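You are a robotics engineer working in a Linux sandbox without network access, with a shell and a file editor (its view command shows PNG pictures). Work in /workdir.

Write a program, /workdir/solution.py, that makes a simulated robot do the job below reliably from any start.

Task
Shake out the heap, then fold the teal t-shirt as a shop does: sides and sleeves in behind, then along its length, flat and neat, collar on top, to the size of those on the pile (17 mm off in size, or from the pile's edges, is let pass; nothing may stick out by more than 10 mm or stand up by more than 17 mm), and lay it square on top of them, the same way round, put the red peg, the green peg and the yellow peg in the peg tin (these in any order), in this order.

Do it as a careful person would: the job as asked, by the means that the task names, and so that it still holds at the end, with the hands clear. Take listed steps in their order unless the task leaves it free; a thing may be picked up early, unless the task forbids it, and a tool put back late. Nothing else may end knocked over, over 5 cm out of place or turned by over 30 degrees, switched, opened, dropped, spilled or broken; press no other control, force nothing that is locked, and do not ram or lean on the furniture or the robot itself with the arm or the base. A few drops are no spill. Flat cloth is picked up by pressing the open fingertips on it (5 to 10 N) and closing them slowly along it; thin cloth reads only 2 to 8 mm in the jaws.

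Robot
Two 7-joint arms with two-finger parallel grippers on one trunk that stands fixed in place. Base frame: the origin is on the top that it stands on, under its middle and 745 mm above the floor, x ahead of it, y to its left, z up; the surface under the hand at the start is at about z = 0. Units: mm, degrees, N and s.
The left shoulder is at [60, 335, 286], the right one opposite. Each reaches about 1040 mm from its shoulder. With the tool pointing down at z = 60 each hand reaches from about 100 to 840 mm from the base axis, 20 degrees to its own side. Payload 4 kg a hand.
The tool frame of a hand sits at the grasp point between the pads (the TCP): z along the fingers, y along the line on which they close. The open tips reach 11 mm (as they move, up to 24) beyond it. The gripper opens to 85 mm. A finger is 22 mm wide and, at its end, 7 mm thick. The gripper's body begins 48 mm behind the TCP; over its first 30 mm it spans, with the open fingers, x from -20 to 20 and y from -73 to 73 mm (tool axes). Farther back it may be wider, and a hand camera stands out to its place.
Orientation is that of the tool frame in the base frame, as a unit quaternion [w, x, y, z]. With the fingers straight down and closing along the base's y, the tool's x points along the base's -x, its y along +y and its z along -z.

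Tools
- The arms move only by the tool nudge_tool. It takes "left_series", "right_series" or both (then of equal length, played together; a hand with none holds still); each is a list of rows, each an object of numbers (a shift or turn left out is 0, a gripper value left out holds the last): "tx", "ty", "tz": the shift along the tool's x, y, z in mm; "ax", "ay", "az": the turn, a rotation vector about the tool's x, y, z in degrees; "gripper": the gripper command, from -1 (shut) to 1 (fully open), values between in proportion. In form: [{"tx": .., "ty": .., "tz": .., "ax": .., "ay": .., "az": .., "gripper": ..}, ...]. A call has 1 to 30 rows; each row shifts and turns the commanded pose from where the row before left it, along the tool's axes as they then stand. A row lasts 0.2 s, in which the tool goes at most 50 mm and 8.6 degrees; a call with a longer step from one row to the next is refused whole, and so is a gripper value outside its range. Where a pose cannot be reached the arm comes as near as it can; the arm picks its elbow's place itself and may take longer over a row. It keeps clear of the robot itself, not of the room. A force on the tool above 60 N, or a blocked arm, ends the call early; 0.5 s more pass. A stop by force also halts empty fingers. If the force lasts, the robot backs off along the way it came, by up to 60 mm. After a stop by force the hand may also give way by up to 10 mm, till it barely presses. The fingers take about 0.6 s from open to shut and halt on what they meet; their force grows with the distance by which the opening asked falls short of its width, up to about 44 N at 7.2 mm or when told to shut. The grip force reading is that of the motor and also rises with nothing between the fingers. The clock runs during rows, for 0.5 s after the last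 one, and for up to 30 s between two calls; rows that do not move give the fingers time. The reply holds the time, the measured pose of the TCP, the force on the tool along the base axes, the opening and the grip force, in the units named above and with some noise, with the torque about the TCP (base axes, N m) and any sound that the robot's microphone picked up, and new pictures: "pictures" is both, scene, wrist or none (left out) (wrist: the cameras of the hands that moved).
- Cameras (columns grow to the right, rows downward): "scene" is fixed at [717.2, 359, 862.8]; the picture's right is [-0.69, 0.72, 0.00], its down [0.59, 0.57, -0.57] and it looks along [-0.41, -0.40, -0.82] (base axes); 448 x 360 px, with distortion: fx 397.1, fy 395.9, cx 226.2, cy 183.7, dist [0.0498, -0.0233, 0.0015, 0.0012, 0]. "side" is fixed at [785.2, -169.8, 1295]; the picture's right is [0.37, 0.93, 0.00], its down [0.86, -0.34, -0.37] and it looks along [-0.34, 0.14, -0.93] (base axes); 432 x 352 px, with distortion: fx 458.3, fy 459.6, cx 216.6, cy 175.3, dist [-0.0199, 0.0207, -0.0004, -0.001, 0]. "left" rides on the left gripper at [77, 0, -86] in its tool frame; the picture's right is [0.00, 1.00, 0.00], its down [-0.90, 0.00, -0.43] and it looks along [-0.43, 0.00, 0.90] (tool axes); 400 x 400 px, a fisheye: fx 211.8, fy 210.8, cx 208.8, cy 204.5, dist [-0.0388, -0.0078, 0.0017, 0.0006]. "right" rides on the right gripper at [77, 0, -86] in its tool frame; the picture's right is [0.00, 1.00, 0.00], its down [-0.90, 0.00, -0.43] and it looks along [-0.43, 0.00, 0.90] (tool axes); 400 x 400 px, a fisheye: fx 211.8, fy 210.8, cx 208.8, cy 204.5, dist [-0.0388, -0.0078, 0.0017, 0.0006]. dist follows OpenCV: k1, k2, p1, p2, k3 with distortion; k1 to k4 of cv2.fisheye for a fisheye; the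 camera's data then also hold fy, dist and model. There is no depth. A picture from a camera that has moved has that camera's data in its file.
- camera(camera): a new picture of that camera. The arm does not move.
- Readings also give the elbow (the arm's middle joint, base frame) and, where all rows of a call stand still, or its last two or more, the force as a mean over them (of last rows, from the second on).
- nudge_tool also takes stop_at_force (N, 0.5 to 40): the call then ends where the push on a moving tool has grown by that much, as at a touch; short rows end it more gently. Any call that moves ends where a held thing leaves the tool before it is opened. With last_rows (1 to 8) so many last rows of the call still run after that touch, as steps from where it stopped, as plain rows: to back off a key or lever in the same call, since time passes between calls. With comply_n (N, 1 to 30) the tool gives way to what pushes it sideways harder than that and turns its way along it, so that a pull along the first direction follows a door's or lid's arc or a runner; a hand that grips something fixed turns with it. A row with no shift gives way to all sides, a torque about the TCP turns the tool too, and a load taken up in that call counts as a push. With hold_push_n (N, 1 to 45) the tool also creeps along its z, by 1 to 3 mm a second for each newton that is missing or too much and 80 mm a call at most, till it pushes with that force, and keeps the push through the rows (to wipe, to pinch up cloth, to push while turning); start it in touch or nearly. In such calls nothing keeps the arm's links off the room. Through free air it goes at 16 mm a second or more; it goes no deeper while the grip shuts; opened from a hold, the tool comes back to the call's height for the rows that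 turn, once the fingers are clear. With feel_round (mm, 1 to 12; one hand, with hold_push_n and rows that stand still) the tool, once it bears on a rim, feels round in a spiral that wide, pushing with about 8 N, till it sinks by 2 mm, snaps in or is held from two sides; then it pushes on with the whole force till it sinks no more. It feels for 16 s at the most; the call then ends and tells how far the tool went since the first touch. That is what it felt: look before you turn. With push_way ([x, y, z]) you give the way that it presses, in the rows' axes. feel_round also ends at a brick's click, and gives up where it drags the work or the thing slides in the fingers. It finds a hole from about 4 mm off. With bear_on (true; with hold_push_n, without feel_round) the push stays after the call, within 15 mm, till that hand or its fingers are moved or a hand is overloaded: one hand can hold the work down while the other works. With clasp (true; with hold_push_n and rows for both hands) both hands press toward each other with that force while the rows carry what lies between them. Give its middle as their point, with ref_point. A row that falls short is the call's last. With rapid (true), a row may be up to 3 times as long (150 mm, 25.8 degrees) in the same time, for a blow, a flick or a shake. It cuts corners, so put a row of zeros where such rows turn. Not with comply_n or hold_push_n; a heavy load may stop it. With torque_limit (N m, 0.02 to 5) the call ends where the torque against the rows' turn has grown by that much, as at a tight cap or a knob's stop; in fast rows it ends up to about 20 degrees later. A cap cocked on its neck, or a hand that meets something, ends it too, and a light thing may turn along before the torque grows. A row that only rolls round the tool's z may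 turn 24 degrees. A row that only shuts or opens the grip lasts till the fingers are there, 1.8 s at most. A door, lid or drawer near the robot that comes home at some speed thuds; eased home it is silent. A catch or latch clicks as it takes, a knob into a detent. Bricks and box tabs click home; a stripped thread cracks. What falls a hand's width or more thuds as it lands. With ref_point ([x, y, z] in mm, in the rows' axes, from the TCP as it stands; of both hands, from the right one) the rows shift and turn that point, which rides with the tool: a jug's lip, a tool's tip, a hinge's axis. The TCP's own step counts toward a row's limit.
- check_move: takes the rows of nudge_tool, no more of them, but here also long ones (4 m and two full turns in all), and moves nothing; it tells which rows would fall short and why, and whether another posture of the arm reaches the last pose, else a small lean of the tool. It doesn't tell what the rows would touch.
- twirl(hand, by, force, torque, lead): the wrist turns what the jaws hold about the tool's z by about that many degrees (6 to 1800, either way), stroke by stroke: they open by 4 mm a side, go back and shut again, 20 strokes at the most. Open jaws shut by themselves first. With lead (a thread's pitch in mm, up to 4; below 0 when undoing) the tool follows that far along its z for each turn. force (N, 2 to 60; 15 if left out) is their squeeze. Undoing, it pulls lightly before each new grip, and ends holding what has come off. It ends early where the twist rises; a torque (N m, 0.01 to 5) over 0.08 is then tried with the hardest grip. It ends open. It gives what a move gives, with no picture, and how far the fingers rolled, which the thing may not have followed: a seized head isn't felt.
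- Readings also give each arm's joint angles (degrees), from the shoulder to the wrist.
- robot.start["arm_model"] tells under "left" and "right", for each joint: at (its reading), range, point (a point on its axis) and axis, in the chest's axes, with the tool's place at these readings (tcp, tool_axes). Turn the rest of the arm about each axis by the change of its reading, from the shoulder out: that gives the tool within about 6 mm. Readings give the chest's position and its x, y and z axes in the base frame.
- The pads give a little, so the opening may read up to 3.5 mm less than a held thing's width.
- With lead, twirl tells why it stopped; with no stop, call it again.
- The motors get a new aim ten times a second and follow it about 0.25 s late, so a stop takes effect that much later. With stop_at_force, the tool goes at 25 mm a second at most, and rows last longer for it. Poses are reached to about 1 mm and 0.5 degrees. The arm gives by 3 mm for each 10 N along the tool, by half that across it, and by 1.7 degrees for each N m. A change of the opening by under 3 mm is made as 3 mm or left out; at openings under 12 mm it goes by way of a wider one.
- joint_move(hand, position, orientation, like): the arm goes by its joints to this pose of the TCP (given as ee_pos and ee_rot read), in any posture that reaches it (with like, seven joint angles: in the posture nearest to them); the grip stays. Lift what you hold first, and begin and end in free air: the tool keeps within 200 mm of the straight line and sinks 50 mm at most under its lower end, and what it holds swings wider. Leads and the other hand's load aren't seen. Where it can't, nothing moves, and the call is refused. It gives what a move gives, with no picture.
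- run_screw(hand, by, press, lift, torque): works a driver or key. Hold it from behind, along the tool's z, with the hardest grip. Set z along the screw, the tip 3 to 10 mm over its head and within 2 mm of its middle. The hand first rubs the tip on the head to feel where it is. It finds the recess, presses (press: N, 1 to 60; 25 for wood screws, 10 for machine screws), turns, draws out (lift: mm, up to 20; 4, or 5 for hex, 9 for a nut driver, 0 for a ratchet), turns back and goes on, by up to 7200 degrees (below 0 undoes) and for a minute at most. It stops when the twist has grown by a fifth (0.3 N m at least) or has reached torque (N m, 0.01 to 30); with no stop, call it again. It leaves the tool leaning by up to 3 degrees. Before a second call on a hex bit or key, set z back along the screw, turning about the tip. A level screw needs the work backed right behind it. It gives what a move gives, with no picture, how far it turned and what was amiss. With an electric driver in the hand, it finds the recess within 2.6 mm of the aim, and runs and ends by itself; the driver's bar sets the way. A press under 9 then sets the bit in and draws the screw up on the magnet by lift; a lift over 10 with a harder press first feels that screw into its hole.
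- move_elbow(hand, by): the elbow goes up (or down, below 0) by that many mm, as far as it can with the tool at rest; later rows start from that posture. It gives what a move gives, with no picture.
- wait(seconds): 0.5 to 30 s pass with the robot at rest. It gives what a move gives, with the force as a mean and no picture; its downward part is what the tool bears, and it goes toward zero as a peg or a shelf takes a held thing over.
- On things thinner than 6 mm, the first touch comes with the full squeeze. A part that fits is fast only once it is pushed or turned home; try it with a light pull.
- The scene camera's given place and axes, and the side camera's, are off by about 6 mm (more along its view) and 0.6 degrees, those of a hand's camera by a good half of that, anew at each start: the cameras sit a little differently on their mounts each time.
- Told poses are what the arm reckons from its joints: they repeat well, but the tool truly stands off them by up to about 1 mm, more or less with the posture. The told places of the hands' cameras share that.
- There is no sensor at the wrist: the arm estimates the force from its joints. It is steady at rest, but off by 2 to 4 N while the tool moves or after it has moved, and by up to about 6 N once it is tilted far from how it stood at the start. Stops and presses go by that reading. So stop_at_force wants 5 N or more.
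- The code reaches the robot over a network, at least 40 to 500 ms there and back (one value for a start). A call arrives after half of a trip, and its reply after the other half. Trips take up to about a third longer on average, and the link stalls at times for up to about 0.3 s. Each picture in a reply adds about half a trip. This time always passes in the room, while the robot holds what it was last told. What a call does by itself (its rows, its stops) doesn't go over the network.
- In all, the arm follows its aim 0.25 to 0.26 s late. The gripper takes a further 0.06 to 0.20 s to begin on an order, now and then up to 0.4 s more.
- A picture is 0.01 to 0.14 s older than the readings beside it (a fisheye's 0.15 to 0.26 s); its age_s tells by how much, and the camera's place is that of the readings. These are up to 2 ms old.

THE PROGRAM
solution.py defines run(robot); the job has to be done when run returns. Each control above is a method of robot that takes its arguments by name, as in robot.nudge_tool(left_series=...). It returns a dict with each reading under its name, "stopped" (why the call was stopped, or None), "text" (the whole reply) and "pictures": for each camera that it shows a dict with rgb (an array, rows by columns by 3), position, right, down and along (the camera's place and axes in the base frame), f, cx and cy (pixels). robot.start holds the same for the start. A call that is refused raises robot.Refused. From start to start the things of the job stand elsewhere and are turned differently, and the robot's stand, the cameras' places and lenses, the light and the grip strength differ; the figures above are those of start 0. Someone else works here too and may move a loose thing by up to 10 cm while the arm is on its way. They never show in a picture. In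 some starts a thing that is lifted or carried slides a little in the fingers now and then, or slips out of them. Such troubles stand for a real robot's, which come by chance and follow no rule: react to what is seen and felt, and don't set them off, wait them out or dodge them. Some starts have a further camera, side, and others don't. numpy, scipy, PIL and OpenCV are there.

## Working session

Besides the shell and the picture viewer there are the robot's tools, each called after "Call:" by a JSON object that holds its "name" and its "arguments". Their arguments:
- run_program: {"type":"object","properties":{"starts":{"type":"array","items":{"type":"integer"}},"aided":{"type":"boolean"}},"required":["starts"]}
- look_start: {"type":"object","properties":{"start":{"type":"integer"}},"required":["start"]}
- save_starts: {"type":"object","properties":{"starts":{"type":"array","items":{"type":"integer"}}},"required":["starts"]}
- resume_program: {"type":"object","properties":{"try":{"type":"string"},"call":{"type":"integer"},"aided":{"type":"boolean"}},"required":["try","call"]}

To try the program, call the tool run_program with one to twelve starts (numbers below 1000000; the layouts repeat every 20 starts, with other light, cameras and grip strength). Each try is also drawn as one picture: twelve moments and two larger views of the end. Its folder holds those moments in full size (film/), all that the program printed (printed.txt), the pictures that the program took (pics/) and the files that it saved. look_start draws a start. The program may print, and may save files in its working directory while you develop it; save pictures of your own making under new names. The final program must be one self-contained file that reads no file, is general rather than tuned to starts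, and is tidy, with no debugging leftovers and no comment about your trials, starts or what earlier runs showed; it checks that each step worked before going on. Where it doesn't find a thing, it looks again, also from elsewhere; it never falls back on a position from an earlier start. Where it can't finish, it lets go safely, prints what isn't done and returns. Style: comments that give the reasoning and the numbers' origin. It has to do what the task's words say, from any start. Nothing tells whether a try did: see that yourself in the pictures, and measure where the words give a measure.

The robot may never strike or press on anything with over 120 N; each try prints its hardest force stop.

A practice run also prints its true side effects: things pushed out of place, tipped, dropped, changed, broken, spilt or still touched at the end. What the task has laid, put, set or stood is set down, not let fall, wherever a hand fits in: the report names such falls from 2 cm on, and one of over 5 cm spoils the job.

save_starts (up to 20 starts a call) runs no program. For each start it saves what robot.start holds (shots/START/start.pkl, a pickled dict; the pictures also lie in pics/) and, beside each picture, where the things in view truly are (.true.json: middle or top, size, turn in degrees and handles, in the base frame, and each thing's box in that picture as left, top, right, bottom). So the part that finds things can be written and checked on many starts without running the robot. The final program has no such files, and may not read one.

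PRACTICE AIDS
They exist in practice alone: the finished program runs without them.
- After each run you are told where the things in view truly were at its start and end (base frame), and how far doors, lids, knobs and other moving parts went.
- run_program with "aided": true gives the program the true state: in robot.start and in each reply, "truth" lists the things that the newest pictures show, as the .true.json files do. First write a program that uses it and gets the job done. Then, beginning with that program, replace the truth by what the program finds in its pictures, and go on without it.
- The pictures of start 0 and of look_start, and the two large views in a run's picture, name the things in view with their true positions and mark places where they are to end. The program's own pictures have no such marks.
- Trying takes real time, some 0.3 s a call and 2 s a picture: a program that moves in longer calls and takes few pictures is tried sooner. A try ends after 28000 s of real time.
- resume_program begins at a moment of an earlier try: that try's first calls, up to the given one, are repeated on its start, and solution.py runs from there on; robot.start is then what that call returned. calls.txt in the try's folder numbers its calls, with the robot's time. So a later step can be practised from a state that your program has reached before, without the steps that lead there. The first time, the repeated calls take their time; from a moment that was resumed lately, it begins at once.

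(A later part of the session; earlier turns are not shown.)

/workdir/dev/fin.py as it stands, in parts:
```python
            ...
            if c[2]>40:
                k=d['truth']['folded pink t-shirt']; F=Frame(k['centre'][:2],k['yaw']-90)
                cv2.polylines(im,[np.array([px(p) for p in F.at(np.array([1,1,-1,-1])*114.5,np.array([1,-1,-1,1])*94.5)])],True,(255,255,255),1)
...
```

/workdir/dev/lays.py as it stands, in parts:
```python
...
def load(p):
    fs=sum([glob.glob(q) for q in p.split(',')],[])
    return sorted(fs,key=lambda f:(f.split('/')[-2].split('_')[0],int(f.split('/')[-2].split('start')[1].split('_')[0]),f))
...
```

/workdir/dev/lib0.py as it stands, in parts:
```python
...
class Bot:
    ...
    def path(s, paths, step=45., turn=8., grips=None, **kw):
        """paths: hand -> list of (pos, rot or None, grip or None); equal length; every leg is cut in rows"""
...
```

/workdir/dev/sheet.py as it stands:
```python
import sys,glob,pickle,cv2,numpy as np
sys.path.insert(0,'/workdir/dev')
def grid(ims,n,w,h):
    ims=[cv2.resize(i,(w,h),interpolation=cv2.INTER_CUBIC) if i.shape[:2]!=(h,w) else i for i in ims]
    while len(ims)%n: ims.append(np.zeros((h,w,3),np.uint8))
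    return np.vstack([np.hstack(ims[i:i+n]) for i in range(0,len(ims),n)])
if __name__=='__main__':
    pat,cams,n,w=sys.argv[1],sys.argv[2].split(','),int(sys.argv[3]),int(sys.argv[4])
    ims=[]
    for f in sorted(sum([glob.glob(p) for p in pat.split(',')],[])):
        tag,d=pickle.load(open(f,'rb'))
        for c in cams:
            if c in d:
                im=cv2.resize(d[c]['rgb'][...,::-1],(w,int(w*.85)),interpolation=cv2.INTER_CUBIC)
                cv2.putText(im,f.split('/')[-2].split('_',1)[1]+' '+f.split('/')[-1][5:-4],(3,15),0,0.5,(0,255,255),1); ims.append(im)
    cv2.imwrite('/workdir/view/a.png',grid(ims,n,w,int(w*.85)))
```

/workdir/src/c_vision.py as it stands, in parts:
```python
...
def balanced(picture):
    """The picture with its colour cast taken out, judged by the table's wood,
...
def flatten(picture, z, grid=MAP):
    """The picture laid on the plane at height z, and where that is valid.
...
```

View /workdir/view/a.png

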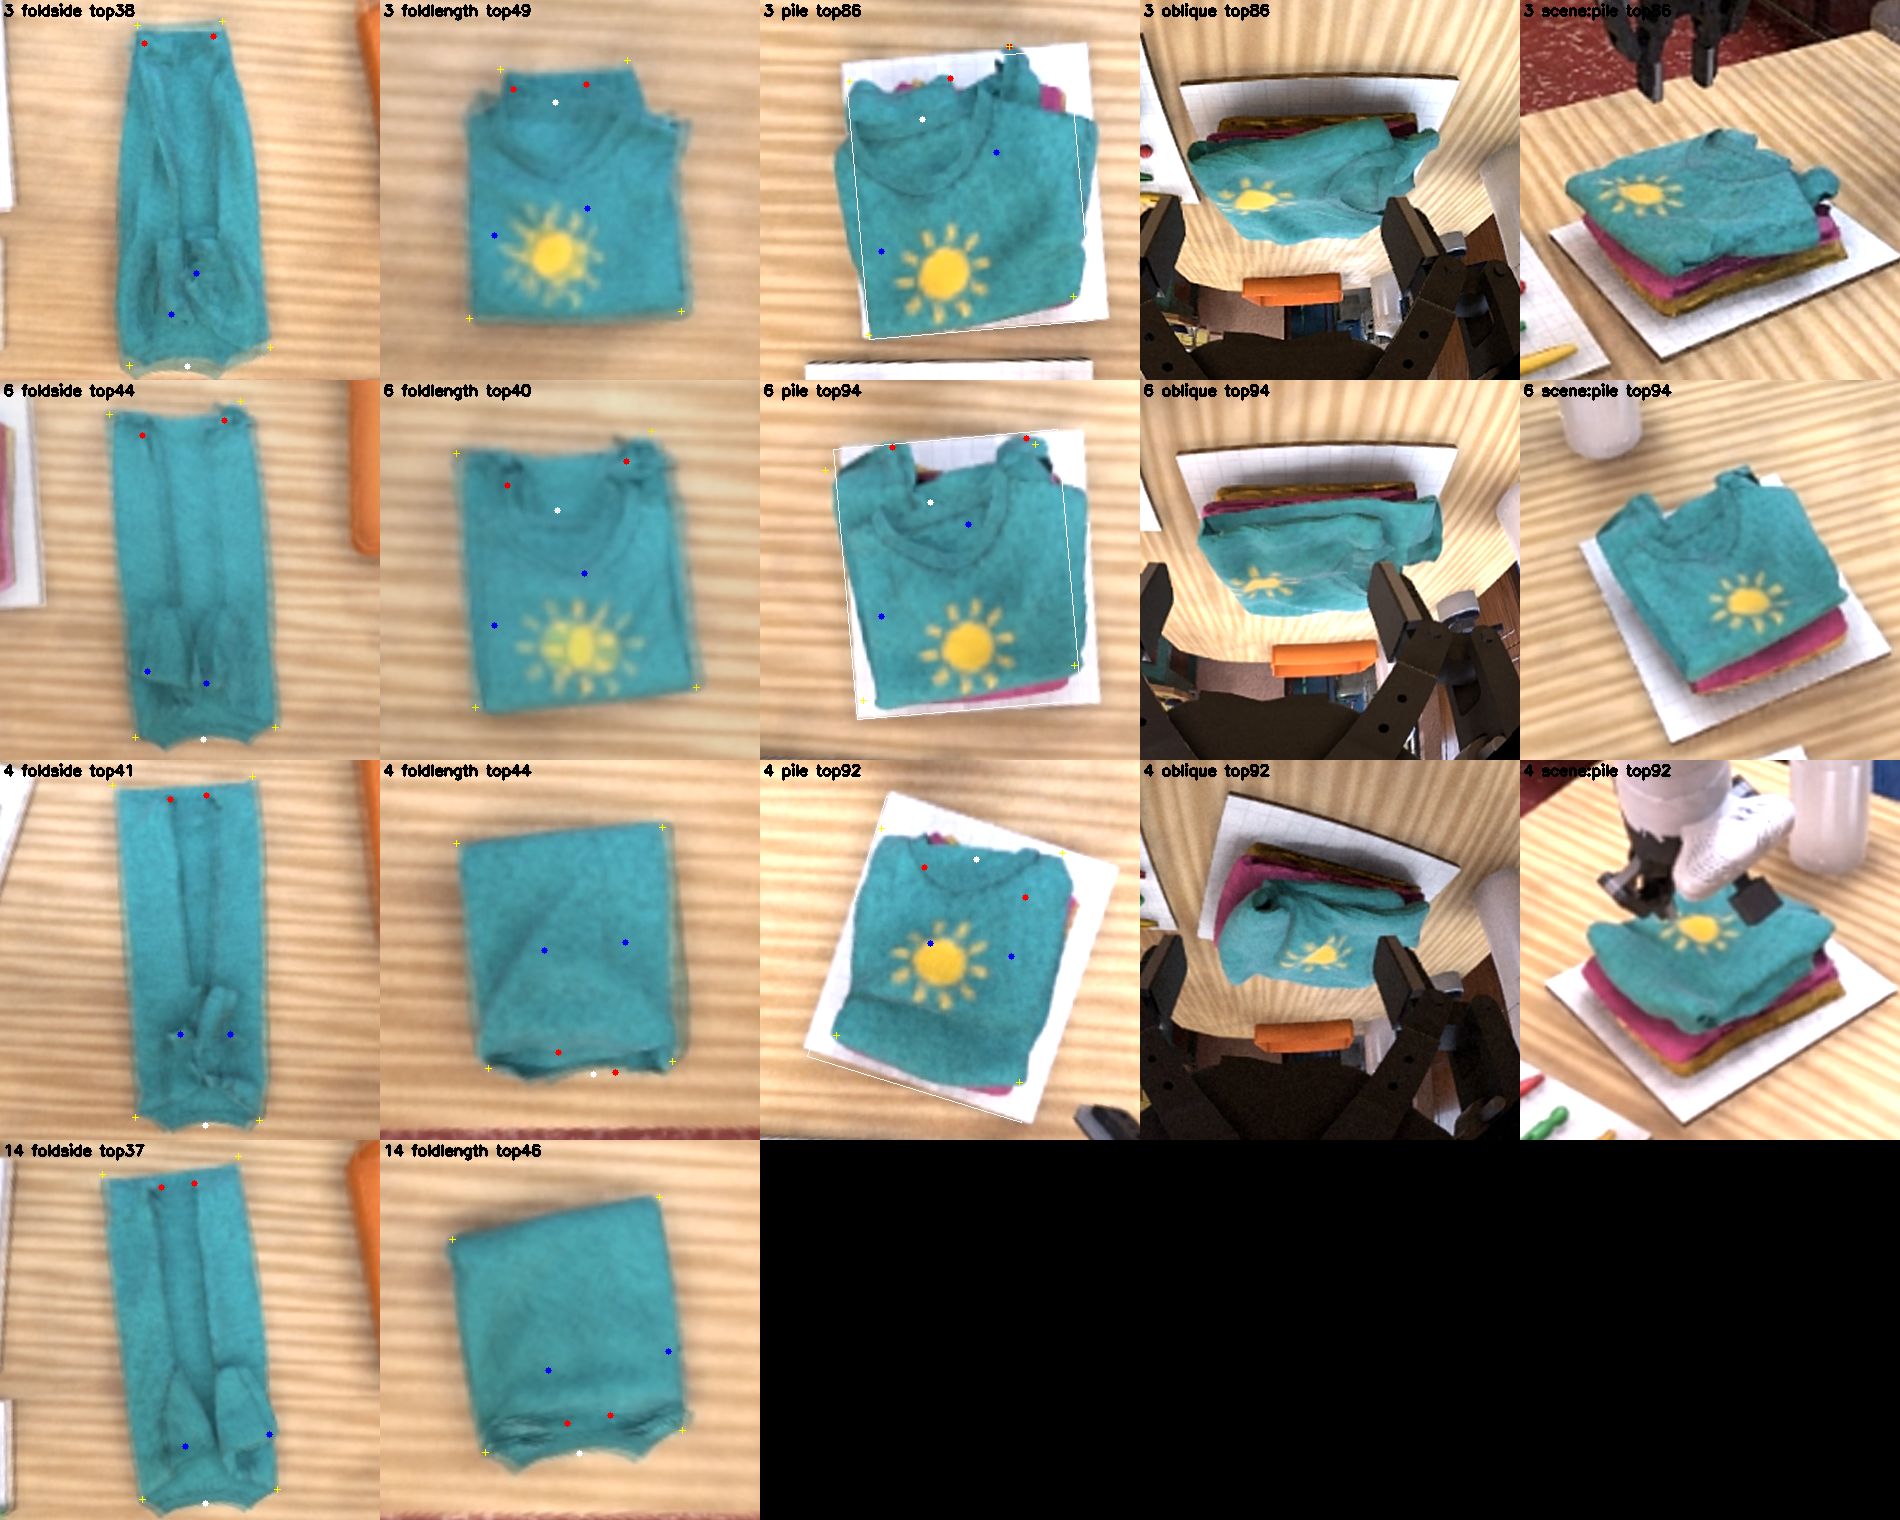

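```bash
cd /workdir && sed -n 1,75p runs/005_start6/log.txt | sed -E 's/^ +//' | cut -c1-200; python3 - <<'E'
import pickle,numpy as np
for s in range(20):
    d=pickle.load(open(f'shots/{s}/start.pkl','rb'))
    print(s,{k:np.round(p['position']).astype(int).tolist() for k,p in d['pictures'].items() if k in('scene','side')}, np.round(d['chest position']))
E
```

```text
{'scene': 1, 'limit': 420, 'passes': 9, 'final': 'F1', 'lean': 55, 'height': 24, 'sleeve': 360}
#1 6/4.0 survey n8 L[401,195,380] w85.1 f[2,2,-1] j[-11,88,157] e703 R[400,-225,380] w85.1 f[-1,1,-1] j[89,91,-175] e687
#2 22/14.7 repose n0 L[400,196,380] w85.1 f[2,3,-2] j[2,87,-21] e704 R[400,-225,380] w85.1 f[-1,1,-1] j[89,91,-175] e687
#3 37/24.3 repose n0 L[400,196,380] w85.1 f[2,3,-2] j[2,87,-21] e704 R[400,-224,380] w85.1 f[0,0,-2] j[4,87,-17] e704
#4 44/25.9 look n3 L[390,120,399] w85.1 f[0,4,-3] j[-2,92,-33] e699 R[389,-150,400] w85.1 f[-1,0,-1] j[-1,91,-28] e702
SNAP 1 start {'corners': [[466,-127,11],[566,-36,2],[461,86,7],[356,2,7]],'top_z': 117,'own_corners': [[467,37,1],[487,-13,2],[469,-123,1],[402,33,1]],'lies_open': 0.18,'neck': [459,-36,56]}
lane [255.  15.] 3.0
#5 51/28.6 view_from_above n5 L[390,120,400] w85.1 f[0,4,-3] j[-2,92,-33] e700 R[308,-273,340] w85.1 f[-1,0,0] j[6,80,-14] e703
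pile [ 366.3 -274.1] 5.787726718767118 214.1024143410449 172.14599539389172
lie 7.7 {'narrow': 385, 'short': 391, 'skew': 28, 'ragged': 65} 0.385 None False
#6 74/32.0 pinch n10 L[464,64,39] w40.0 f[3,1,1] j[-3,39,-37] e593 R[467,-104,37] w40.9 f[-1,0,0] j[1,36,-66] e600
#7 145/33.9 pinch n2 L[466,64,27] w43.6 f[1,-2,7] j[-2,36,-38] e588 R[469,-103,28] w41.2 f[0,1,8] j[1,34,-66] e596
#8 401/41.8 pinch n7 L[466,66,28] w22.9 f[2,2,8] j[-2,37,-38] e588 R[470,-104,30] w4.0 f[-1,1,9] j[1,35,-66] e597
the left hand has too little cloth
#9 459/43.7 release n5 L[466,67,28] w22.9 f[2,2,8] j[-2,37,-38] e588 R[467,-105,116] w34.0 f[-1,0,-1] j[2,47,-66] e637
#10 503/46.7 look n10 L[388,160,399] w85.1 f[0,1,0] j[-3,91,-28] e703 R[390,-110,400] w85.1 f[-1,1,0] j[-7,92,-35] e698
SNAP 2 abandon {'corners': [[466,-128,12],[571,-27,3],[461,89,4],[354,4,4]],'top_z': 87,'own_corners': [[468,47,1],[488,-13,1],[469,-124,3],[401,37,1]],'lies_open': 0.2,'neck': [459,-39,39]}
lie 7.9 {'narrow': 147, 'short': 265, 'skew': 35, 'ragged': 44} 0.398 None False
#11 524/50.8 pinch n11 L[375,39,37] w40.9 f[-1,3,1] j[1,32,-94] e614 R[498,-104,36] w40.9 f[0,0,-1] j[-11,40,16] e585
#12 555/52.0 pinch n2 L[378,37,30] w42.5 f[1,0,11] j[1,29,-93] e610 R[498,-105,29] w41.2 f[-1,1,8] j[-11,39,16] e581
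#13 798/59.4 pinch n7 L[378,36,32] w5.9 f[0,-2,13] j[1,30,-94] e612 R[498,-104,31] w7.9 f[-3,0,10] j[-11,39,16] e582
#14 887/62.6 hoist n11 L[420,121,499] w4.9 f[-1,-1,-3] j[-6,102,-28] e699 R[427,-71,500] w3.6 f[0,-1,-1] j[-9,103,-29] e690
#15 911/63.7 tip_pass n1 L[418,144,500] w4.9 f[0,1,-2] j[-5,102,-24] e700 R[432,-96,500] w3.6 f[-1,1,0] j[-8,104,-26] e691
#16 937/64.8 tip_pass n1 L[417,168,500] w4.9 f[-1,1,-1] j[-4,103,-20] e702 R[433,-121,501] w3.6 f[-2,1,-1] j[-8,105,-22] e694
#17 964/65.8 tip_pass n1 L[416,194,500] w4.9 f[1,0,-2] j[-3,104,-16] e703 R[434,-145,501] w3.6 f[-1,1,-1] j[-7,105,-18] e695
#18 984/66.8 tip_pass n1 L[414,214,500] w4.9 f[0,-6,-2] j[-1,105,-12] e703 R[434,-166,500] w4.0 f[-2,9,0] j[-6,106,-15] e696
half 181.24650406530083
#19 1037/69.6 shake n6 L[415,204,501] w4.9 f[1,-1,-2] j[-2,104,-15] e703 R[434,-156,501] w3.6 f[-1,3,0] j[-7,105,-17] e696
#20 1150/74.7 lay_across n21 L[616,167,34] w4.3 f[-2,2,3] j[-10,52,25] e539 R[268,148,33] w3.6 f[2,0,0] j[-16,45,-127] e566
#21 1187/77.3 release n5 L[615,170,122] w34.4 f[2,0,-1] j[-10,63,25] e577 R[270,148,122] w34.4 f[0,1,0] j[-17,56,-124] e606
#22 1196/81.0 look n10 L[390,161,400] w84.8 f[0,2,-3] j[-5,91,-28] e703 R[391,-107,400] w84.8 f[0,1,0] j[-28,93,-40] e695
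SNAP 3 tippass {'corners': [[343,-102,12],[624,-109,11],[687,152,14],[247,180,9]],'top_z': 35,'own_corners': [[624,-109,11],[360,-102,3],[256,186,14],[663,140,1]],'lies_open': 0.66,'neck': [477,112,2]
lie 2.6 {'narrow': 4, 'short': 119, 'skew': 10, 'ragged': 17} 0.055 None False
hem pass 93 None 0
#23 1212/86.0 pinch n13 L[616,-99,38] w40.3 f[-1,0,-2] j[-4,75,-38] e427 R[358,-90,38] w40.0 f[-1,1,0] j[-19,28,-62] e622
#24 1226/87.3 pinch n2 L[614,-99,25] w40.3 f[-1,1,1] j[-4,75,-39] e418 R[358,-91,25] w40.0 f[0,1,2] j[-17,26,-63] e616
#25 1372/95.5 pinch n7 L[615,-99,27] w4.3 f[0,2,2] j[-4,75,-39] e419 R[359,-91,27] w4.3 f[-1,1,5] j[-17,27,-63] e616
#26 1452/99.1 hoist n14 L[417,161,502] w4.3 f[0,1,-2] j[12,104,-110] e702 R[430,-114,500] w4.3 f[-1,1,0] j[-62,103,51] e677
#27 1510/102.0 shake n6 L[418,162,500] w4.3 f[0,1,-1] j[12,104,-109] e701 R[432,-115,501] w4.3 f[-1,1,0] j[-61,104,52] e676
#28 1625/107.6 lay_along n21 L[273,155,30] w4.0 f[0,3,0] j[7,11,-114] e648 R[288,-123,31] w4.3 f[0,0,3] j[-28,22,4] e629
#29 1653/109.5 release n5 L[274,156,120] w34.0 f[0,2,-2] j[17,33,-123] e693 R[287,-123,120] w34.4 f[-1,1,-1] j[-46,39,20] e670
#30 1662/113.1 look n14 L[390,159,400] w85.1 f[2,4,-2] j[13,92,-25] e702 R[392,-108,399] w84.8 f[0,0,-2] j[-35,93,-42] e693
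SNAP 4 hempass {'corners': [[285,-149,13],[602,-145,6],[572,243,7],[261,162,8]],'top_z': 29,'own_corners': [[279,163,19],[302,-122,5],[540,-124,1],[578,234,8]],'lies_open': 0.86,'neck': [645,11,9]}
lie 2.3 {'narrow': -2, 'short': 31, 'skew': 21, 'ragged': 7} 0.056 front False
hem pass -2 front -90
#31 1677/118.0 pinch n16 L[264,144,36] w40.3 f[1,2,1] j[6,13,-122] e652 R[290,-127,37] w40.3 f[-1,1,0] j[-29,24,9] e633
#32 1696/119.3 pinch n2 L[265,144,25] w40.3 f[1,3,4] j[5,10,-121] e644 R[289,-128,25] w40.3 f[-1,1,2] j[-26,20,6] e627
#33 1806/127.0 pinch n7 L[266,144,26] w4.9 f[0,2,3] j[6,11,-121] e645 R[289,-127,26] w4.9 f[-2,0,3] j[-26,21,6] e628
#34 1850/130.1 hoist n11 L[417,163,501] w4.3 f[0,1,-4] j[25,105,-107] e701 R[431,-116,500] w4.3 f[-2,1,0] j[-60,103,52] e678
#35 1929/136.3 lay_across n27 L[561,-76,34] w4.3 f[0,3,-1] j[5,62,-40] e492 R[291,-88,33] w4.3 f[-1,1,-1] j[-26,25,-82] e627
#36 1953/138.9 release n5 L[561,-76,124] w34.4 f[0,2,-1] j[5,72,-40] e528 R[292,-88,124] w34.4 f[-1,1,-1] j[-41,42,-70] e667
#37 1961/141.7 look n10 L[389,163,400] w85.1 f[2,0,-2] j[5,91,-26] e703 R[390,-109,400] w85.1 f[-1,0,-2] j[-47,93,-45] e691
SNAP 5 hempass {'corners': [[279,-114,22],[588,-105,2],[583,188,3],[254,165,7]],'top_z': 47,'own_corners': [[588,-105,2],[300,-116,1],[256,150,1],[607,149,3]],'lies_open': 0.63,'neck': [395,157,10]}
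lie 1.8 {'narrow': 2, 'short': 120, 'skew': 24, 'ragged': 11} 0.09 back False
hem pass -90 back 0
#38 1975/146.4 pinch n12 L[292,-110,39] w40.3 f[2,2,-1] j[-3,41,-67] e587 R[570,-97,36] w40.9 f[-2,1,0] j[-34,55,-46] e523
#39 1984/147.8 pinch n2 L[294,-110,25] w40.9 f[2,1,4] j[-2,39,-67] e580 R[572,-94,24] w40.3 f[-1,1,0] j[-33,54,-46] e517
#40 2031/151.6 pinch n7 L[294,-109,27] w4.3 f[2,1,3] j[-2,38,-67] e581 R[572,-93,26] w4.0 f[-2,0,3] j[-33,54,-46] e518
#41 2081/155.4 hoist n14 L[416,164,500] w4.0 f[1,2,-1] j[-14,103,67] e701 R[432,-118,500] w4.0 f[-1,1,0] j[-29,103,-117] e691
#42 2116/158.1 shake n6 L[418,162,500] w4.0 f[-1,3,0] j[-13,102,68] e701 R[432,-116,501] w4.0 f[0,1,-1] j[-29,103,-118] e691
#43 2177/163.3 lay_along n21 L[271,159,31] w4.0 f[1,3,0] j[-3,11,40] e648 R[286,-125,30] w4.0 f[-1,1,0] j[-10,16,-148] e641
#44 2195/165.2 release n5 L[272,158,120] w34.0 f[1,2,-1] j[-5,33,45] e693 R[286,-125,120] w34.0 f[-1,0,0] j[-20,36,-140] e685
#45 2202/168.7 look n13 L[391,161,400] w85.1 f[1,0,-2] j[6,92,-26] e703 R[390,-109,400] w85.1 f[-1,1,0] j[-36,92,-42] e695
SNAP 6 hempass {'corners': [[260,-140,11],[612,-123,5],[586,216,9],[255,165,13]],'top_z': 28,'own_corners': [[262,-142,2],[251,148,2],[570,174,18],[546,-109,1]],'lies_open': 0.85,'neck': [648,49,2]}
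lie 1.4 {'narrow': 9, 'short': 10, 'skew': 10, 'ragged': 6} 0.052 back True
#46 2212/172.8 pinch n12 L[283,-124,36] w39.6 f[3,2,0] j[0,41,-69] e582 R[602,-121,37] w39.6 f[-1,0,1] j[-26,55,-35] e525
#47 2228/174.0 pinch n2 L[282,-123,25] w39.6 f[1,2,1] j[-1,39,-69] e577 R[600,-120,24] w40.0 f[-2,2,2] j[-27,54,-35] e517
#48 2266/176.2 pinch n7 L[281,-106,27] w3.6 f[1,2,1] j[-1,37,-68] e585 R[599,-104,26] w3.6 f[0,-1,3] j[-27,55,-36] e515
side -1 84.07299769694586 {'left': 38.33153613631944, 'right': 61.35675086801271} {'left': 70.66307227263887, 'right': 116.71350173602542}
#49 2325/179.4 turn_over n11 L[278,-14,37] w3.6 f[1,1,-2] j[-47,-22,-38] e416 R[580,29,42] w3.6 f[-2,2,-2] j[-5,91,-57] e389
#50 2351/181.2 release n5 L[282,24,107] w30.4 f[-1,2,-3] j[-60,-8,-44] e474 R[567,58,119] w30.4 f[0,2,-2] j[-4,100,-51] e407
#51 2365/184.2 look n9 L[391,162,400] w84.8 f[1,1,0] j[-74,94,-46] e683 R[390,-108,401] w84.8 f[-2,0,0] j[-22,92,-39] e697
SNAP 7 foldside {'corners': [[245,-67,15],[645,-36,9],[586,216,9],[254,164,13]],'top_z': 45,'own_corners': [[271,-25,43],[251,147,2],[570,174,18],[563,-21,11]],'lies_open': 0.66,'neck': [648,49,2]}
edges [152. 153. 154. 156. 171. 180. 132.] [83. 86. 86. 83. 82. 83. 81.]
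#53 2380/188.7 pinch n12 L[584,211,37] w40.0 f[0,2,-3] j[-49,59,-53] e507 R[258,159,37] w40.3 f[-1,2,-2] j[-20,47,-80] e561
0 {'scene': [717, 359, 863], 'side': [785, -170, 1295]} [  0.   0. 286.]
1 {'scene': [920, -710, 740], 'side': [331, -301, 1045]} [  0.   0. 286.]
2 {'scene': [1057, 132, 668], 'side': [213, -71, 996]} [  0.   0. 286.]
3 {'scene': [764, 456, 628], 'side': [757, -242, 993]} [ -0.  -0. 286.]
4 {'scene': [952, 169, 766], 'side': [636, -313, 1014]} [  0.  -0. 286.]
5 {'scene': [1327, -684, 868], 'side': [383, -303, 1034]} [ -0.   0. 286.]
6 {'scene': [947, -466, 862], 'side': [204, -28, 998]} [ -0.   0. 286.]
7 {'scene': [1509, 20, 894], 'side': [754, 228, 1101]} [  0.  -0. 286.]
8 {'scene': [894, -628, 784], 'side': [233, -2, 992]} [  0.   0. 286.]
9 {'scene': [1062, 86, 634], 'side': [477, -224, 1052]} [ -0.   0. 286.]
10 {'scene': [975, 297, 982], 'side': [582, -133, 1221]} [ -0.  -0. 286.]
11 {'scene': [841, 391, 1026], 'side': [731, 92, 1534]} [  0.  -0. 286.]
12 {'scene': [1079, -86, 753], 'side': [175, -105, 983]} [  0.   0. 286.]
13 {'scene': [1126, -32, 917], 'side': [816, -210, 1493]} [  0.   0. 286.]
14 {'scene': [831, -788, 701], 'side': [621, -286, 1022]} [ -0.  -0. 286.]
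15 {'scene': [1089, 136, 662], 'side': [497, -178, 1060]} [  0.   0. 286.]
16 {'scene': [895, -663, 702], 'side': [315, -188, 1019]} [  0.   0. 286.]
17 {'scene': [973, -410, 824], 'side': [164, -78, 984]} [ -0.  -0. 286.]
18 {'scene': [782, -941, 1109], 'side': [301, -240, 1036]} [  0.   0. 286.]
19 {'scene': [933, -702, 622], 'side': [663, -190, 1009]} [  0.  -0. 286.]
```

```bash
cd /workdir && python3 - <<'E'
import json,glob,numpy as np,cv2,pickle,sys
sys.path[:0]=['dev']
from lays import *
ims=[]
for s in range(20):
    T={}
    for f in glob.glob(f'shots/{s}/pics/*.true.json'):
        for t in json.load(open(f))['things']:
            if 'centre' in t: T[t['name']]=t
    if s==0: print(T['red peg'],T['peg tin'],T['folded pink t-shirt'])
    print(s,{k:(np.round(T[k]['centre']).astype(int).tolist(),round(T[k].get('yaw',0))) for k in T if 'peg' in k})
    d=pickle.load(open(f'shots/{s}/start.pkl','rb'))
    c=np.array(T['peg board']['centre'])
    g=np.stack(np.meshgrid(np.linspace(-170,170,255)+c[0],np.linspace(-240,240,360)+c[1],indexing='ij'),-1)
    im=flatten(balanced(d['pictures']['side']),16,g)[0][...,::-1].copy(); cv2.putText(im,str(s),(3,15),0,0.6,(0,0,0),2); ims.append(im)
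cv2.imwrite('view/a.png',grid(ims,5,360,255))
E
```

```text
{'name': 'red peg', 'centre': [557.0, -136.0, 16.0], 'size': [90.0, 15.0, 15.0], 'yaw': 173.0, 'tilt': 0, 'foot_top_z': [9.0, 24.0], 'box': [79, 193, 88, 224]} {'name': 'peg tin', 'centre': [576.0, -224.0, 27.0], 'size': [125.0, 90.0, 35.0], 'yaw': -176.0, 'tilt': 0, 'foot_top_z': [9.0, 44.0], 'box': [41, 192, 80, 241]} {'name': 'folded pink t-shirt', 'centre': [295.0, -103.0, 40.0], 'size': [189.0, 229.0, 21.0], 'yaw': 72.0, 'tilt': 0, 'foot_top_z': [30.0, 51.0], 'box': [29, 40, 129, 166]}
0 {'red peg': ([557, -136, 16], 173), 'green peg': ([584, -85, 16], 5), 'yellow peg': ([585, -21, 16], 154), 'peg board': ([570, -139, 5], 94), 'peg tin': ([576, -224, 27], -176)}
1 {'red peg': ([609, -391, 16], -169), 'green peg': ([599, -338, 16], -176), 'yellow peg': ([622, -252, 16], -85), 'peg tin': ([615, -482, 27], -173), 'peg board': ([606, -398, 5], 97)}
2 {'red peg': ([611, -417, 16], 167), 'green peg': ([610, -367, 16], 12), 'yellow peg': ([619, -293, 16], -6), 'peg tin': ([602, -492, 27], 174), 'peg board': ([611, -407, 5], 84)}
3 {'red peg': ([609, -374, 16], -176), 'green peg': ([628, -321, 16], -2), 'yellow peg': ([601, -266, 16], 0), 'peg board': ([605, -380, 5], 90), 'peg tin': ([633, -460, 27], -170)}
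4 {'red peg': ([562, -381, 16], -15), 'green peg': ([583, -329, 16], 175), 'yellow peg': ([581, -274, 16], -2), 'peg tin': ([578, -473, 27], 178), 'peg board': ([581, -389, 5], 88)}
5 {'red peg': ([624, -390, 16], 179), 'green peg': ([625, -336, 16], 172), 'yellow peg': ([625, -282, 16], -5), 'peg tin': ([613, -480, 27], 175), 'peg board': ([620, -396, 5], 85)}
6 {'red peg': ([612, -413, 16], -178), 'green peg': ([610, -359, 16], 175), 'yellow peg': ([639, -301, 16], 134), 'peg tin': ([605, -504, 27], 178), 'peg board': ([608, -419, 5], 88)}
7 {'red peg': ([663, -146, 7], -93), 'green peg': ([576, -122, 16], -178), 'yellow peg': ([593, -4, 7], 7), 'peg board': ([581, -181, 5], 95), 'peg tin': ([588, -266, 27], -175)}
8 {'red peg': ([552, -447, 16], -176), 'green peg': ([548, -393, 16], 177), 'yellow peg': ([525, -317, 16], -53), 'peg tin': ([547, -538, 27], 180), 'peg board': ([547, -453, 5], 90)}
9 {'red peg': ([569, -462, 16], -172), 'green peg': ([561, -408, 16], -179), 'yellow peg': ([568, -290, 7], -23), 'peg board': ([566, -468, 5], 94), 'peg tin': ([572, -553, 27], -176)}
10 {'red peg': ([608, -442, 16], -172), 'green peg': ([705, -354, 7], -86), 'yellow peg': ([618, -306, 16], 100)}Traceback (most recent call last):
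  File "<stdin>", line 13, in <module>
KeyError: 'peg board'
```

View /workdir/view/a.png

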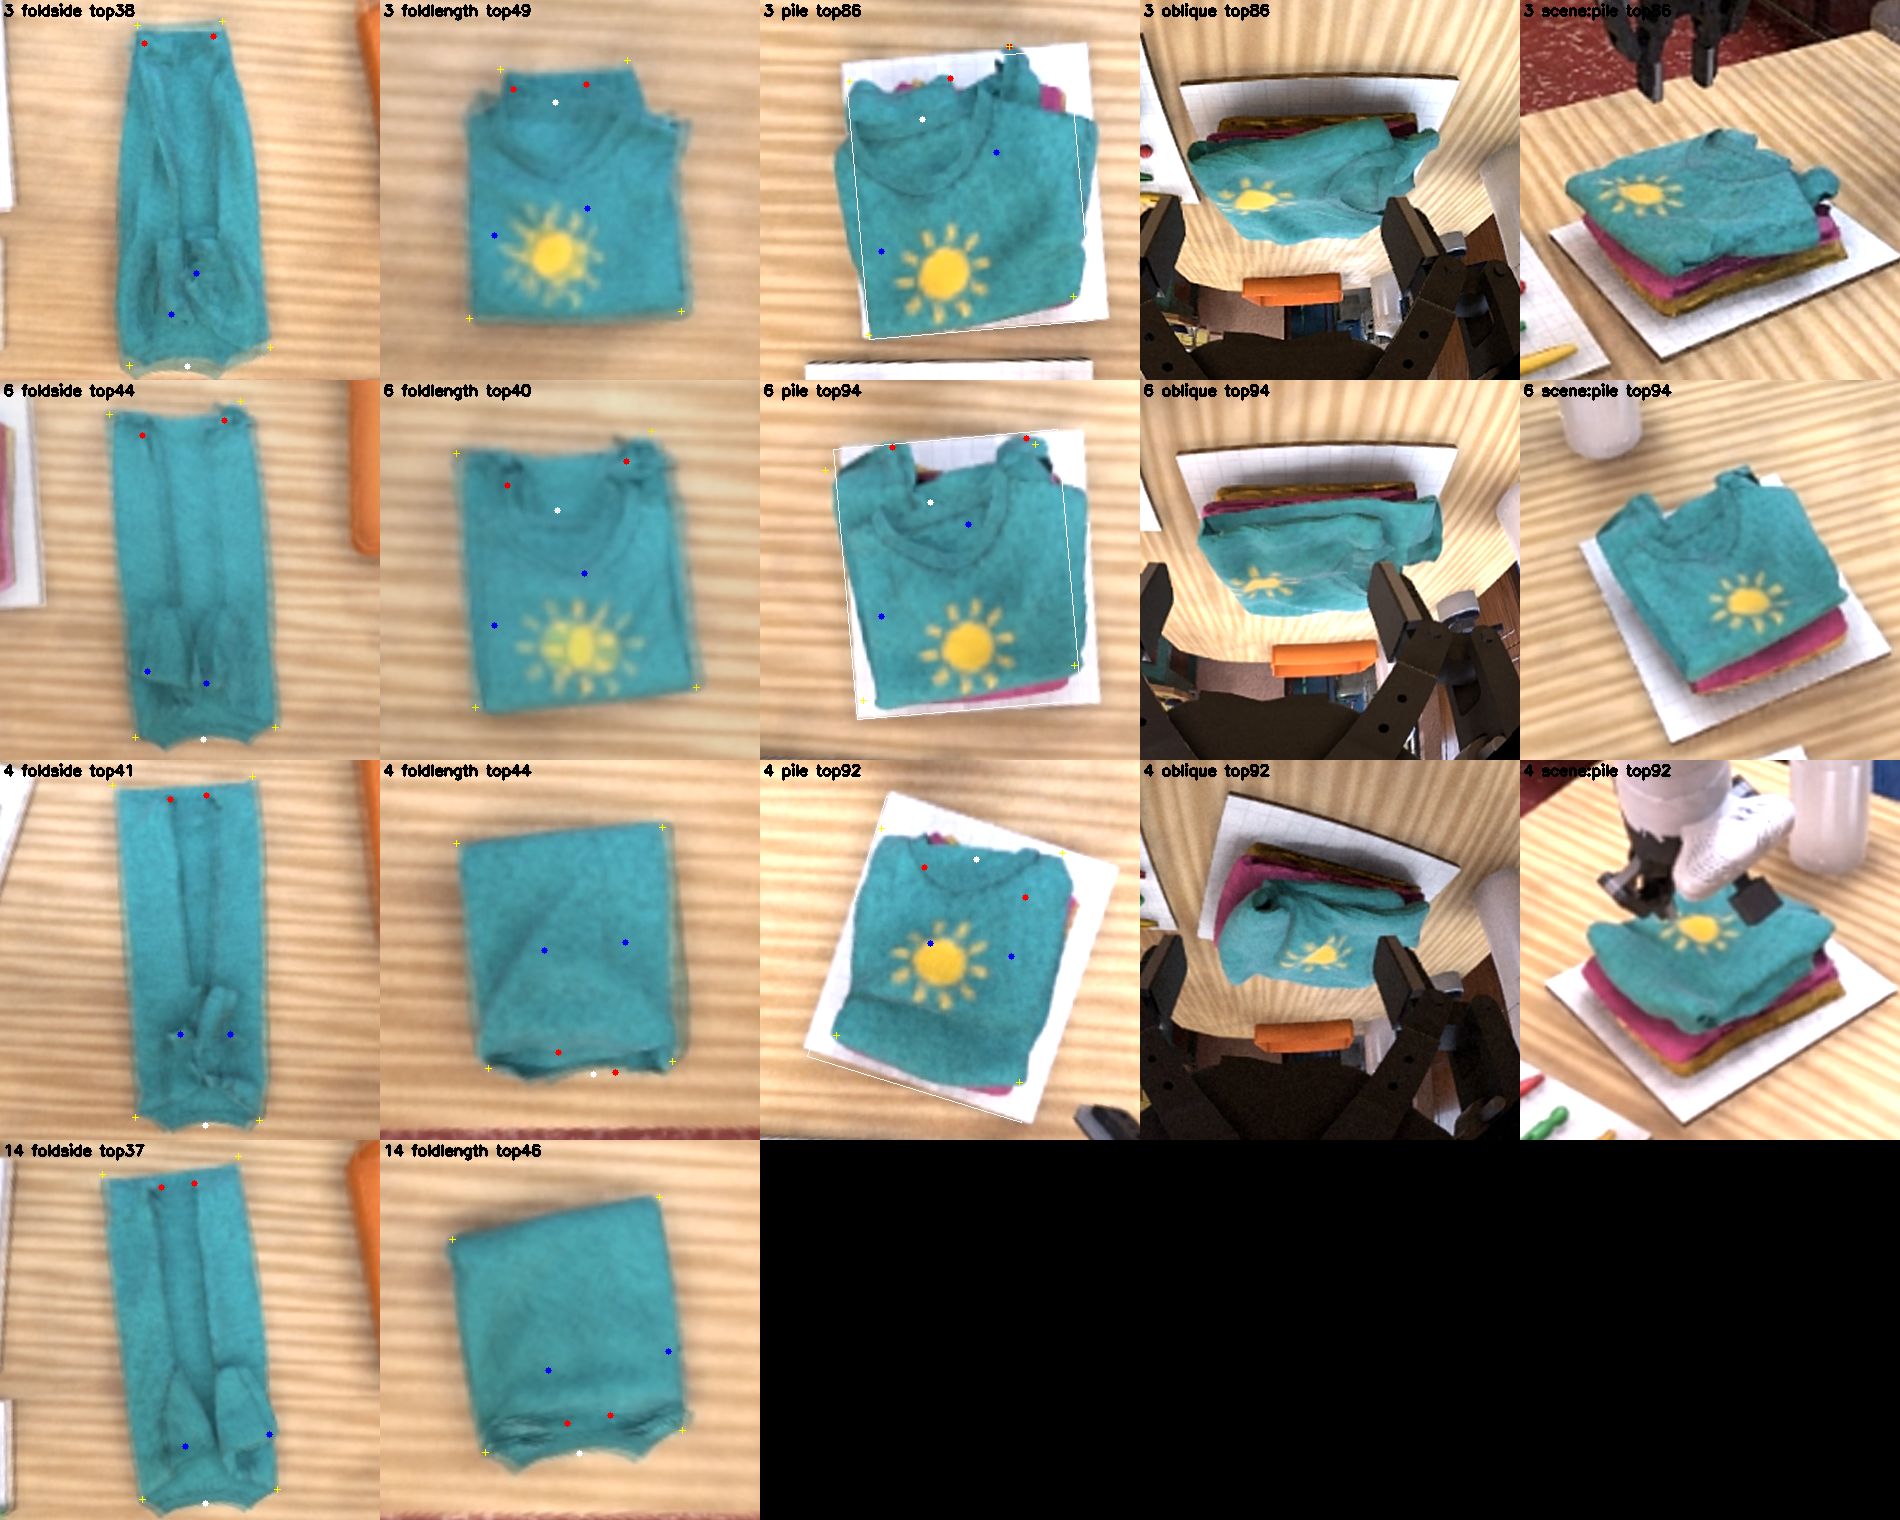

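```bash
cd /workdir && python3 - <<'E'
import json,glob,numpy as np,cv2,pickle,sys
sys.path[:0]=['dev']
from lays import *
ims=[]
for s in range(20):
    T={}
    for f in glob.glob(f'shots/{s}/pics/*.true.json'):
        for t in json.load(open(f))['things']:
            if 'centre' in t: T[t['name']]=t
    if s>=10: print(s,{k[:9]:(np.round(T[k]['centre']).astype(int).tolist(),round(T[k].get('yaw',0))) for k in T if 'peg' in k or 'pink' in k})
    d=pickle.load(open(f'shots/{s}/start.pkl','rb'))
    c=np.array(T['red peg']['centre'])
    g=np.stack(np.meshgrid(np.linspace(-150,150,200)+c[0],np.linspace(-225,225,300)+c[1],indexing='ij'),-1)
    im=flatten(balanced(d['pictures']['side']),16,g)[0][...,::-1].copy(); cv2.putText(im,str(s),(3,15),0,0.6,(0,0,0),2); ims.append(im)
cv2.imwrite('view/a.png',grid(ims,5,300,200))
E
```

```text
10 {'red peg': ([608, -442, 16], -172), 'green peg': ([705, -354, 7], -86), 'yellow pe': ([618, -306, 16], 100), 'folded pi': ([349, -452, 40], 112)}
11 {'red peg': ([613, -385, 16], -174), 'green peg': ([660, -336, 16], -14), 'yellow pe': ([631, -235, 7], -178), 'peg tin': ([613, -476, 27], -178), 'peg board': ([609, -391, 5], 92), 'folded pi': ([334, -352, 40], 119)}
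12 {'red peg': ([611, -421, 16], -172), 'green peg': ([622, -371, 16], -158), 'yellow pe': ([596, -313, 16], 4), 'folded pi': ([335, -477, 40], 119), 'peg tin': ([614, -512, 27], -176), 'peg board': ([608, -427, 5], 94)}
13 {'red peg': ([701, -330, 7], -88), 'green peg': ([557, -310, 16], -164), 'yellow pe': ([643, -236, 16], 168), 'folded pi': ([356, -364, 40], 100), 'peg board': ([608, -367, 5], 93), 'peg tin': ([612, -452, 27], -177)}
14 {'red peg': ([557, -355, 16], 135), 'green peg': ([665, -287, 16], -92), 'yellow pe': ([596, -271, 16], 1), 'folded pi': ([360, -378, 40], 87), 'peg tin': ([603, -470, 27], -179), 'peg board': ([601, -385, 5], 91)}
15 {'red peg': ([562, -405, 16], 15), 'green peg': ([568, -362, 16], 2), 'yellow pe': ([635, -257, 16], 125), 'folded pi': ([348, -373, 40], 88), 'peg tin': ([614, -478, 27], -176), 'peg board': ([608, -394, 5], 94)}
16 {'red peg': ([621, -317, 16], -9), 'green peg': ([527, -280, 16], 102), 'yellow pe': ([659, -208, 16], 78), 'folded pi': ([333, -239, 40], 90), 'peg board': ([589, -328, 5], 86), 'peg tin': ([583, -413, 27], 176)}
17 {'red peg': ([584, -343, 16], 3), 'green peg': ([651, -262, 16], -153), 'yellow pe': ([597, -218, 16], 1), 'peg tin': ([605, -417, 27], -179), 'folded pi': ([373, -245, 40], 89), 'peg board': ([603, -332, 5], 91)}
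18 {'red peg': ([622, -398, 16], 3), 'green peg': ([557, -360, 16], 177), 'yellow pe': ([604, -307, 16], 17), 'peg tin': ([507, -486, 27], 91), 'folded pi': ([298, -416, 40], 98), 'peg board': ([557, -420, 5], 90)}
19 {'red peg': ([618, -295, 16], -177), 'green peg': ([664, -243, 16], 27), 'yellow pe': ([612, -187, 16], -1), 'folded pi': ([347, -292, 40], 109), 'peg tin': ([612, -386, 27], 179), 'peg board': ([614, -301, 5], 89)}
```

View /workdir/view/a.png

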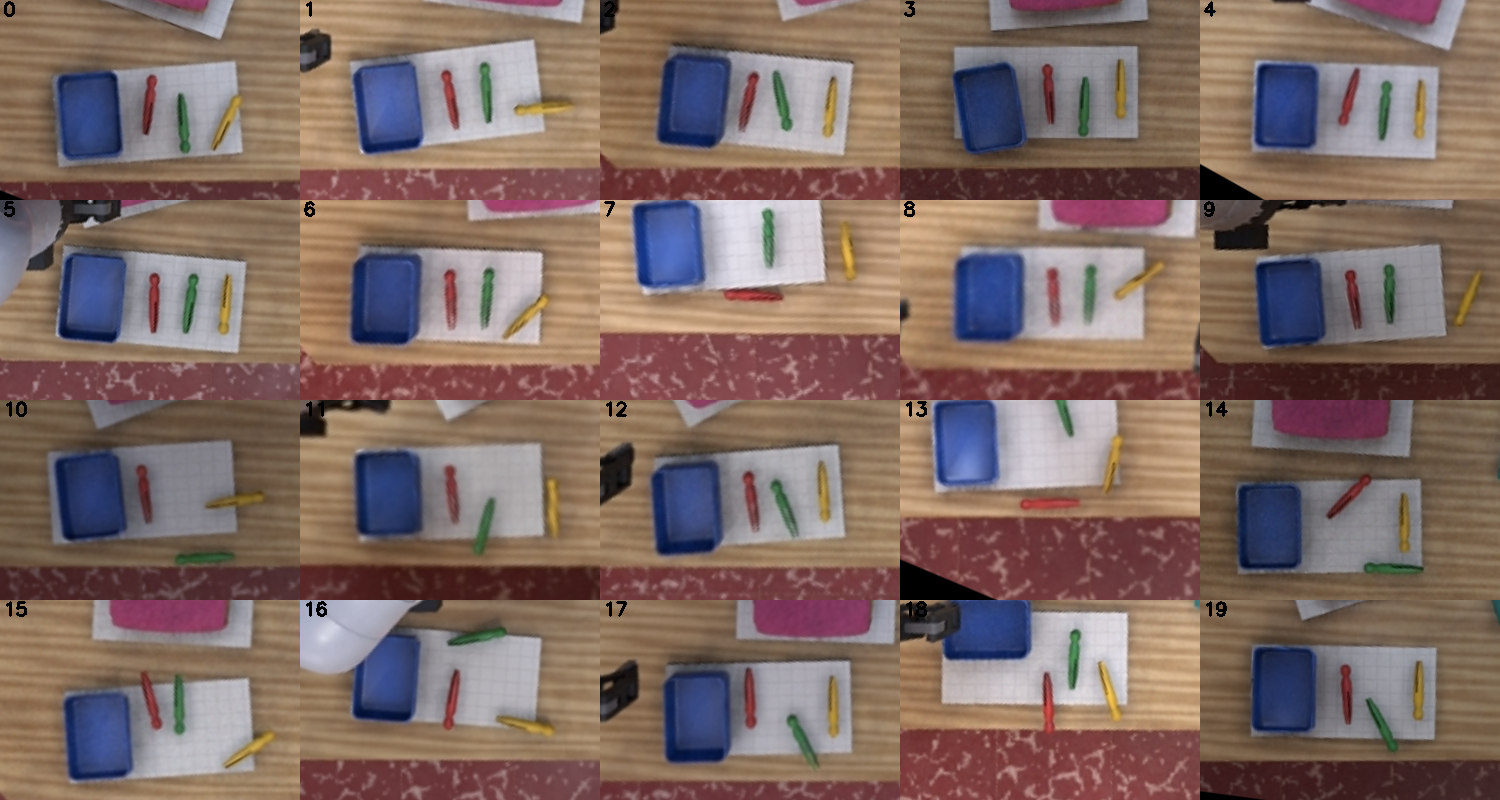

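```bash
cd /workdir && grep -h -o 'STOP.*' runs/00[45]*/log.txt | sed -E 's/[0-9]+/N/g' | cut -c1-260 | sort | uniq -c | sort -rn | head -20; grep -h 'out of reach' runs/005*/log.txt | sed -E 's/^ +//' | cut -c1-420 | head -12; grep -h -B3 'too little' runs/005*/log.txt | grep -v 'too little' | grep ' n7 \| hoist \| shake ' | sed -E 's/^ +//' | cut -c1-150
```

```text
      5 STOP stopped in row N (left hand): the force on the tool passed its limit at N N (the readings are from after the stop); the commanded pose is now the measured one |stops so far: N, the hardest at N N |stopped in row N (left hand): the force on the tool passed
      4 STOP stopped in row N (right hand): the force on the tool passed its limit at N N (the readings are from after the stop); the commanded pose is now the measured one |stops so far: N, the hardest at N N |stopped in row N (right hand): the force on the tool pass
      4 STOP stopped in row N (left hand): the held thing left the tool; the commanded pose is now the measured one |stopped in row N (left hand): the held thing left the tool; the commanded pose is now the measured one
      3 STOP stopped in row N (right hand): the held thing left the tool; the commanded pose is now the measured one |stopped in row N (right hand): the held thing left the tool; the commanded pose is now the measured one
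      2 STOP stopped in row N (right hand): the held thing left the tool; the commanded pose is now the measured one |stops so far: N, the hardest at N N |stopped in row N (right hand): the held thing left the tool; the commanded pose is now the measured one
      1 STOP stopped in row N (left hand): the held thing left the tool; the commanded pose is now the measured one |stops so far: N, the hardest at N N |stopped in row N (left hand): the held thing left the tool; the commanded pose is now the measured one
      1 STOP stopped in row N (left hand): the force on the tool passed its limit at N N (the readings are from after the stop) (hand on the other arm); the commanded pose is now the measured one |stops so far: N, the hardest at N N |stopped in row N (left hand): the 
#58 2664/213.2 pinch n12 L[536,480,154] w40.9 f[-2,0,1] j[-91,92,-33] e449 R[239,383,163] w40.0 f[0,0,0] j[22,99,-80] e390 |right hand out of reach, approached as far as the arm can: row 9 (row 9: joint 4 at its end (1 is at the shoulder); short by 12.0 mm and 1.0 degrees)
#59 2668/215.1 pinch n3 L[537,480,66] w40.9 f[-1,1,0] j[-92,92,-39] e358 R[236,387,102] w40.0 f[1,0,2] j[23,87,-82] e396 |right hand out of reach, approached as far as the arm can: row 2 (row 2: the arm would meet the other arm; short by 32.0 mm and 0.0 degrees)
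#60 2674/216.5 pinch n8 L[537,478,45] w29.5 f[-1,2,-2] j[-91,90,-39] e346 R[235,387,98] w30.1 f[0,1,1] j[23,86,-82] e395 |right hand out of reach, approached as far as the arm can: row 1 (row 1: the arm would meet the other arm; short by 34.0 mm and 0.0 degrees)
#35 1987/138.2 lay_across n27 L[300,-167,488] w4.0 f[2,0,-1] j[-6,102,-60] e657 R[573,-188,486] w4.3 f[-3,1,0] j[15,105,-15] e659 |left hand out of reach, approached as far as the arm can: row 13 (row 13: the arm would meet the other arm; short by 8.0 mm and 2.0 degrees)
#36 2024/140.6 release n5 L[294,-157,542] w34.0 f[2,1,0] j[-5,118,-59] e635 R[565,-190,532] w34.4 f[-2,0,0] j[0,118,-19] e643 |left hand out of reach, approached as far as the arm can: row 5 (row 5: joint 6 at its end (1 is at the shoulder); short by 35.0 mm and 0.0 degrees) |right hand out of reach, approached as far as the arm can: row 5 (row 5: joint 6 at its end (1 is at the shoulder); short by 44.0 mm and 0.0 de
#37 1422/114.3 lay_across n27 L[296,-140,481] w3.1 f[1,2,-2] j[-52,107,-79] e645 R[579,-131,481] w3.1 f[-2,0,0] j[1,106,-18] e647 |left hand out of reach, approached as far as the arm can: row 14 (row 14: the arm would meet the other arm; short by 6.0 mm and 2.0 degrees)
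#38 1487/118.0 release n5 L[294,-132,539] w33.9 f[1,2,-3] j[-14,119,-67] e644 R[571,-136,523] w34.3 f[-1,-1,0] j[-4,118,-19] e630 |left hand out of reach, approached as far as the arm can: row 5 (row 5: joint 6 at its end (1 is at the shoulder); short by 32.0 mm and 1.0 degrees) |right hand out of reach, approached as far as the arm can: row 5 (row 5: joint 6 at its end (1 is at the shoulder); short by 47.0 mm and 0.
#98 3336/299.1 main n15 L[441,-268,257] w40.2 f[1,3,-2] j[-25,105,25] e452 R[462,-428,182] w40.2 f[-1,0,-1] j[50,64,-38] e651 |left hand out of reach, approached as far as the arm can: row 3 (row 3: joint 4 at its end (1 is at the shoulder); short by 23.0 mm and 0.0 degrees)
#63 2734/214.6 main n14 L[440,-244,244] w40.1 f[-1,-2,-2] j[-20,109,-128] e425 R[410,-410,168] w40.1 f[-1,-1,-2] j[-33,85,76] e598 |left hand out of reach, approached as far as the arm can: row 3 (row 3: joint 4 at its end (1 is at the shoulder); short by 25.0 mm and 0.0 degrees)
#79 2575/228.7 look n11 L[234,-110,155] w85.1 f[0,0,-1] j[-18,56,-123] e640 R[641,-140,157] w85.1 f[0,-1,-2] j[21,73,37] e561 |left hand out of reach, approached as far as the arm can: row 2 (row 2: the arm would meet the other arm; short by 4.0 mm and 0.0 degrees)
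#44 2041/144.9 pinch n12 L[246,306,182] w40.9 f[1,0,-1] j[-76,72,-13] e667 R[341,129,187] w40.3 f[1,0,0] j[9,66,-104] e623 |right hand out of reach, approached as far as the arm can: row 8 (row 8: the arm would meet the other arm; short by 5.0 mm and 1.0 degrees)
#45 2048/149.0 pinch n4 L[234,299,88] w40.9 f[0,1,0] j[-60,59,-29] e611 R[334,134,64] w40.3 f[1,-1,-1] j[-68,72,-158] e463 |left hand out of reach, approached as far as the arm can: row 3 (row 3: the arm would meet the other arm; short by 22.0 mm and 1.0 degrees)
#8 472/43.6 pinch n7 L[413,323,28] w0.0 f[1,1,2] j[6,21,6] e632 R[447,154,32] w4.0 f[0,0,11] j[6,56,8] e515
#25 1464/94.3 pinch n7 L[517,408,26] w2.0 f[1,1,1] j[9,35,105] e594 R[537,167,28] w3.2 f[0,0,5] j[34,75,-119] e424
#8 497/45.5 pinch n7 L[470,18,32] w0.0 f[0,-2,11] j[14,42,-27] e573 R[467,-155,31] w6.5 f[-1,2,9] j[2,31,-56] e607
#8 401/41.8 pinch n7 L[466,66,28] w22.9 f[2,2,8] j[-2,37,-38] e588 R[470,-104,30] w4.0 f[-1,1,9] j[1,35,-66] e597
#8 392/34.8 pinch n7 L[470,263,34] w0.0 f[1,-5,17] j[4,28,-7] e618 R[469,96,31] w6.5 f[2,1,9] j[21,53,-74] e528
#9 329/39.5 pinch n7 L[411,20,28] w4.0 f[-3,-2,7] j[3,34,6] e595 R[410,-161,30] w0.4 f[0,-1,7] j[-3,25,-22] e623
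```

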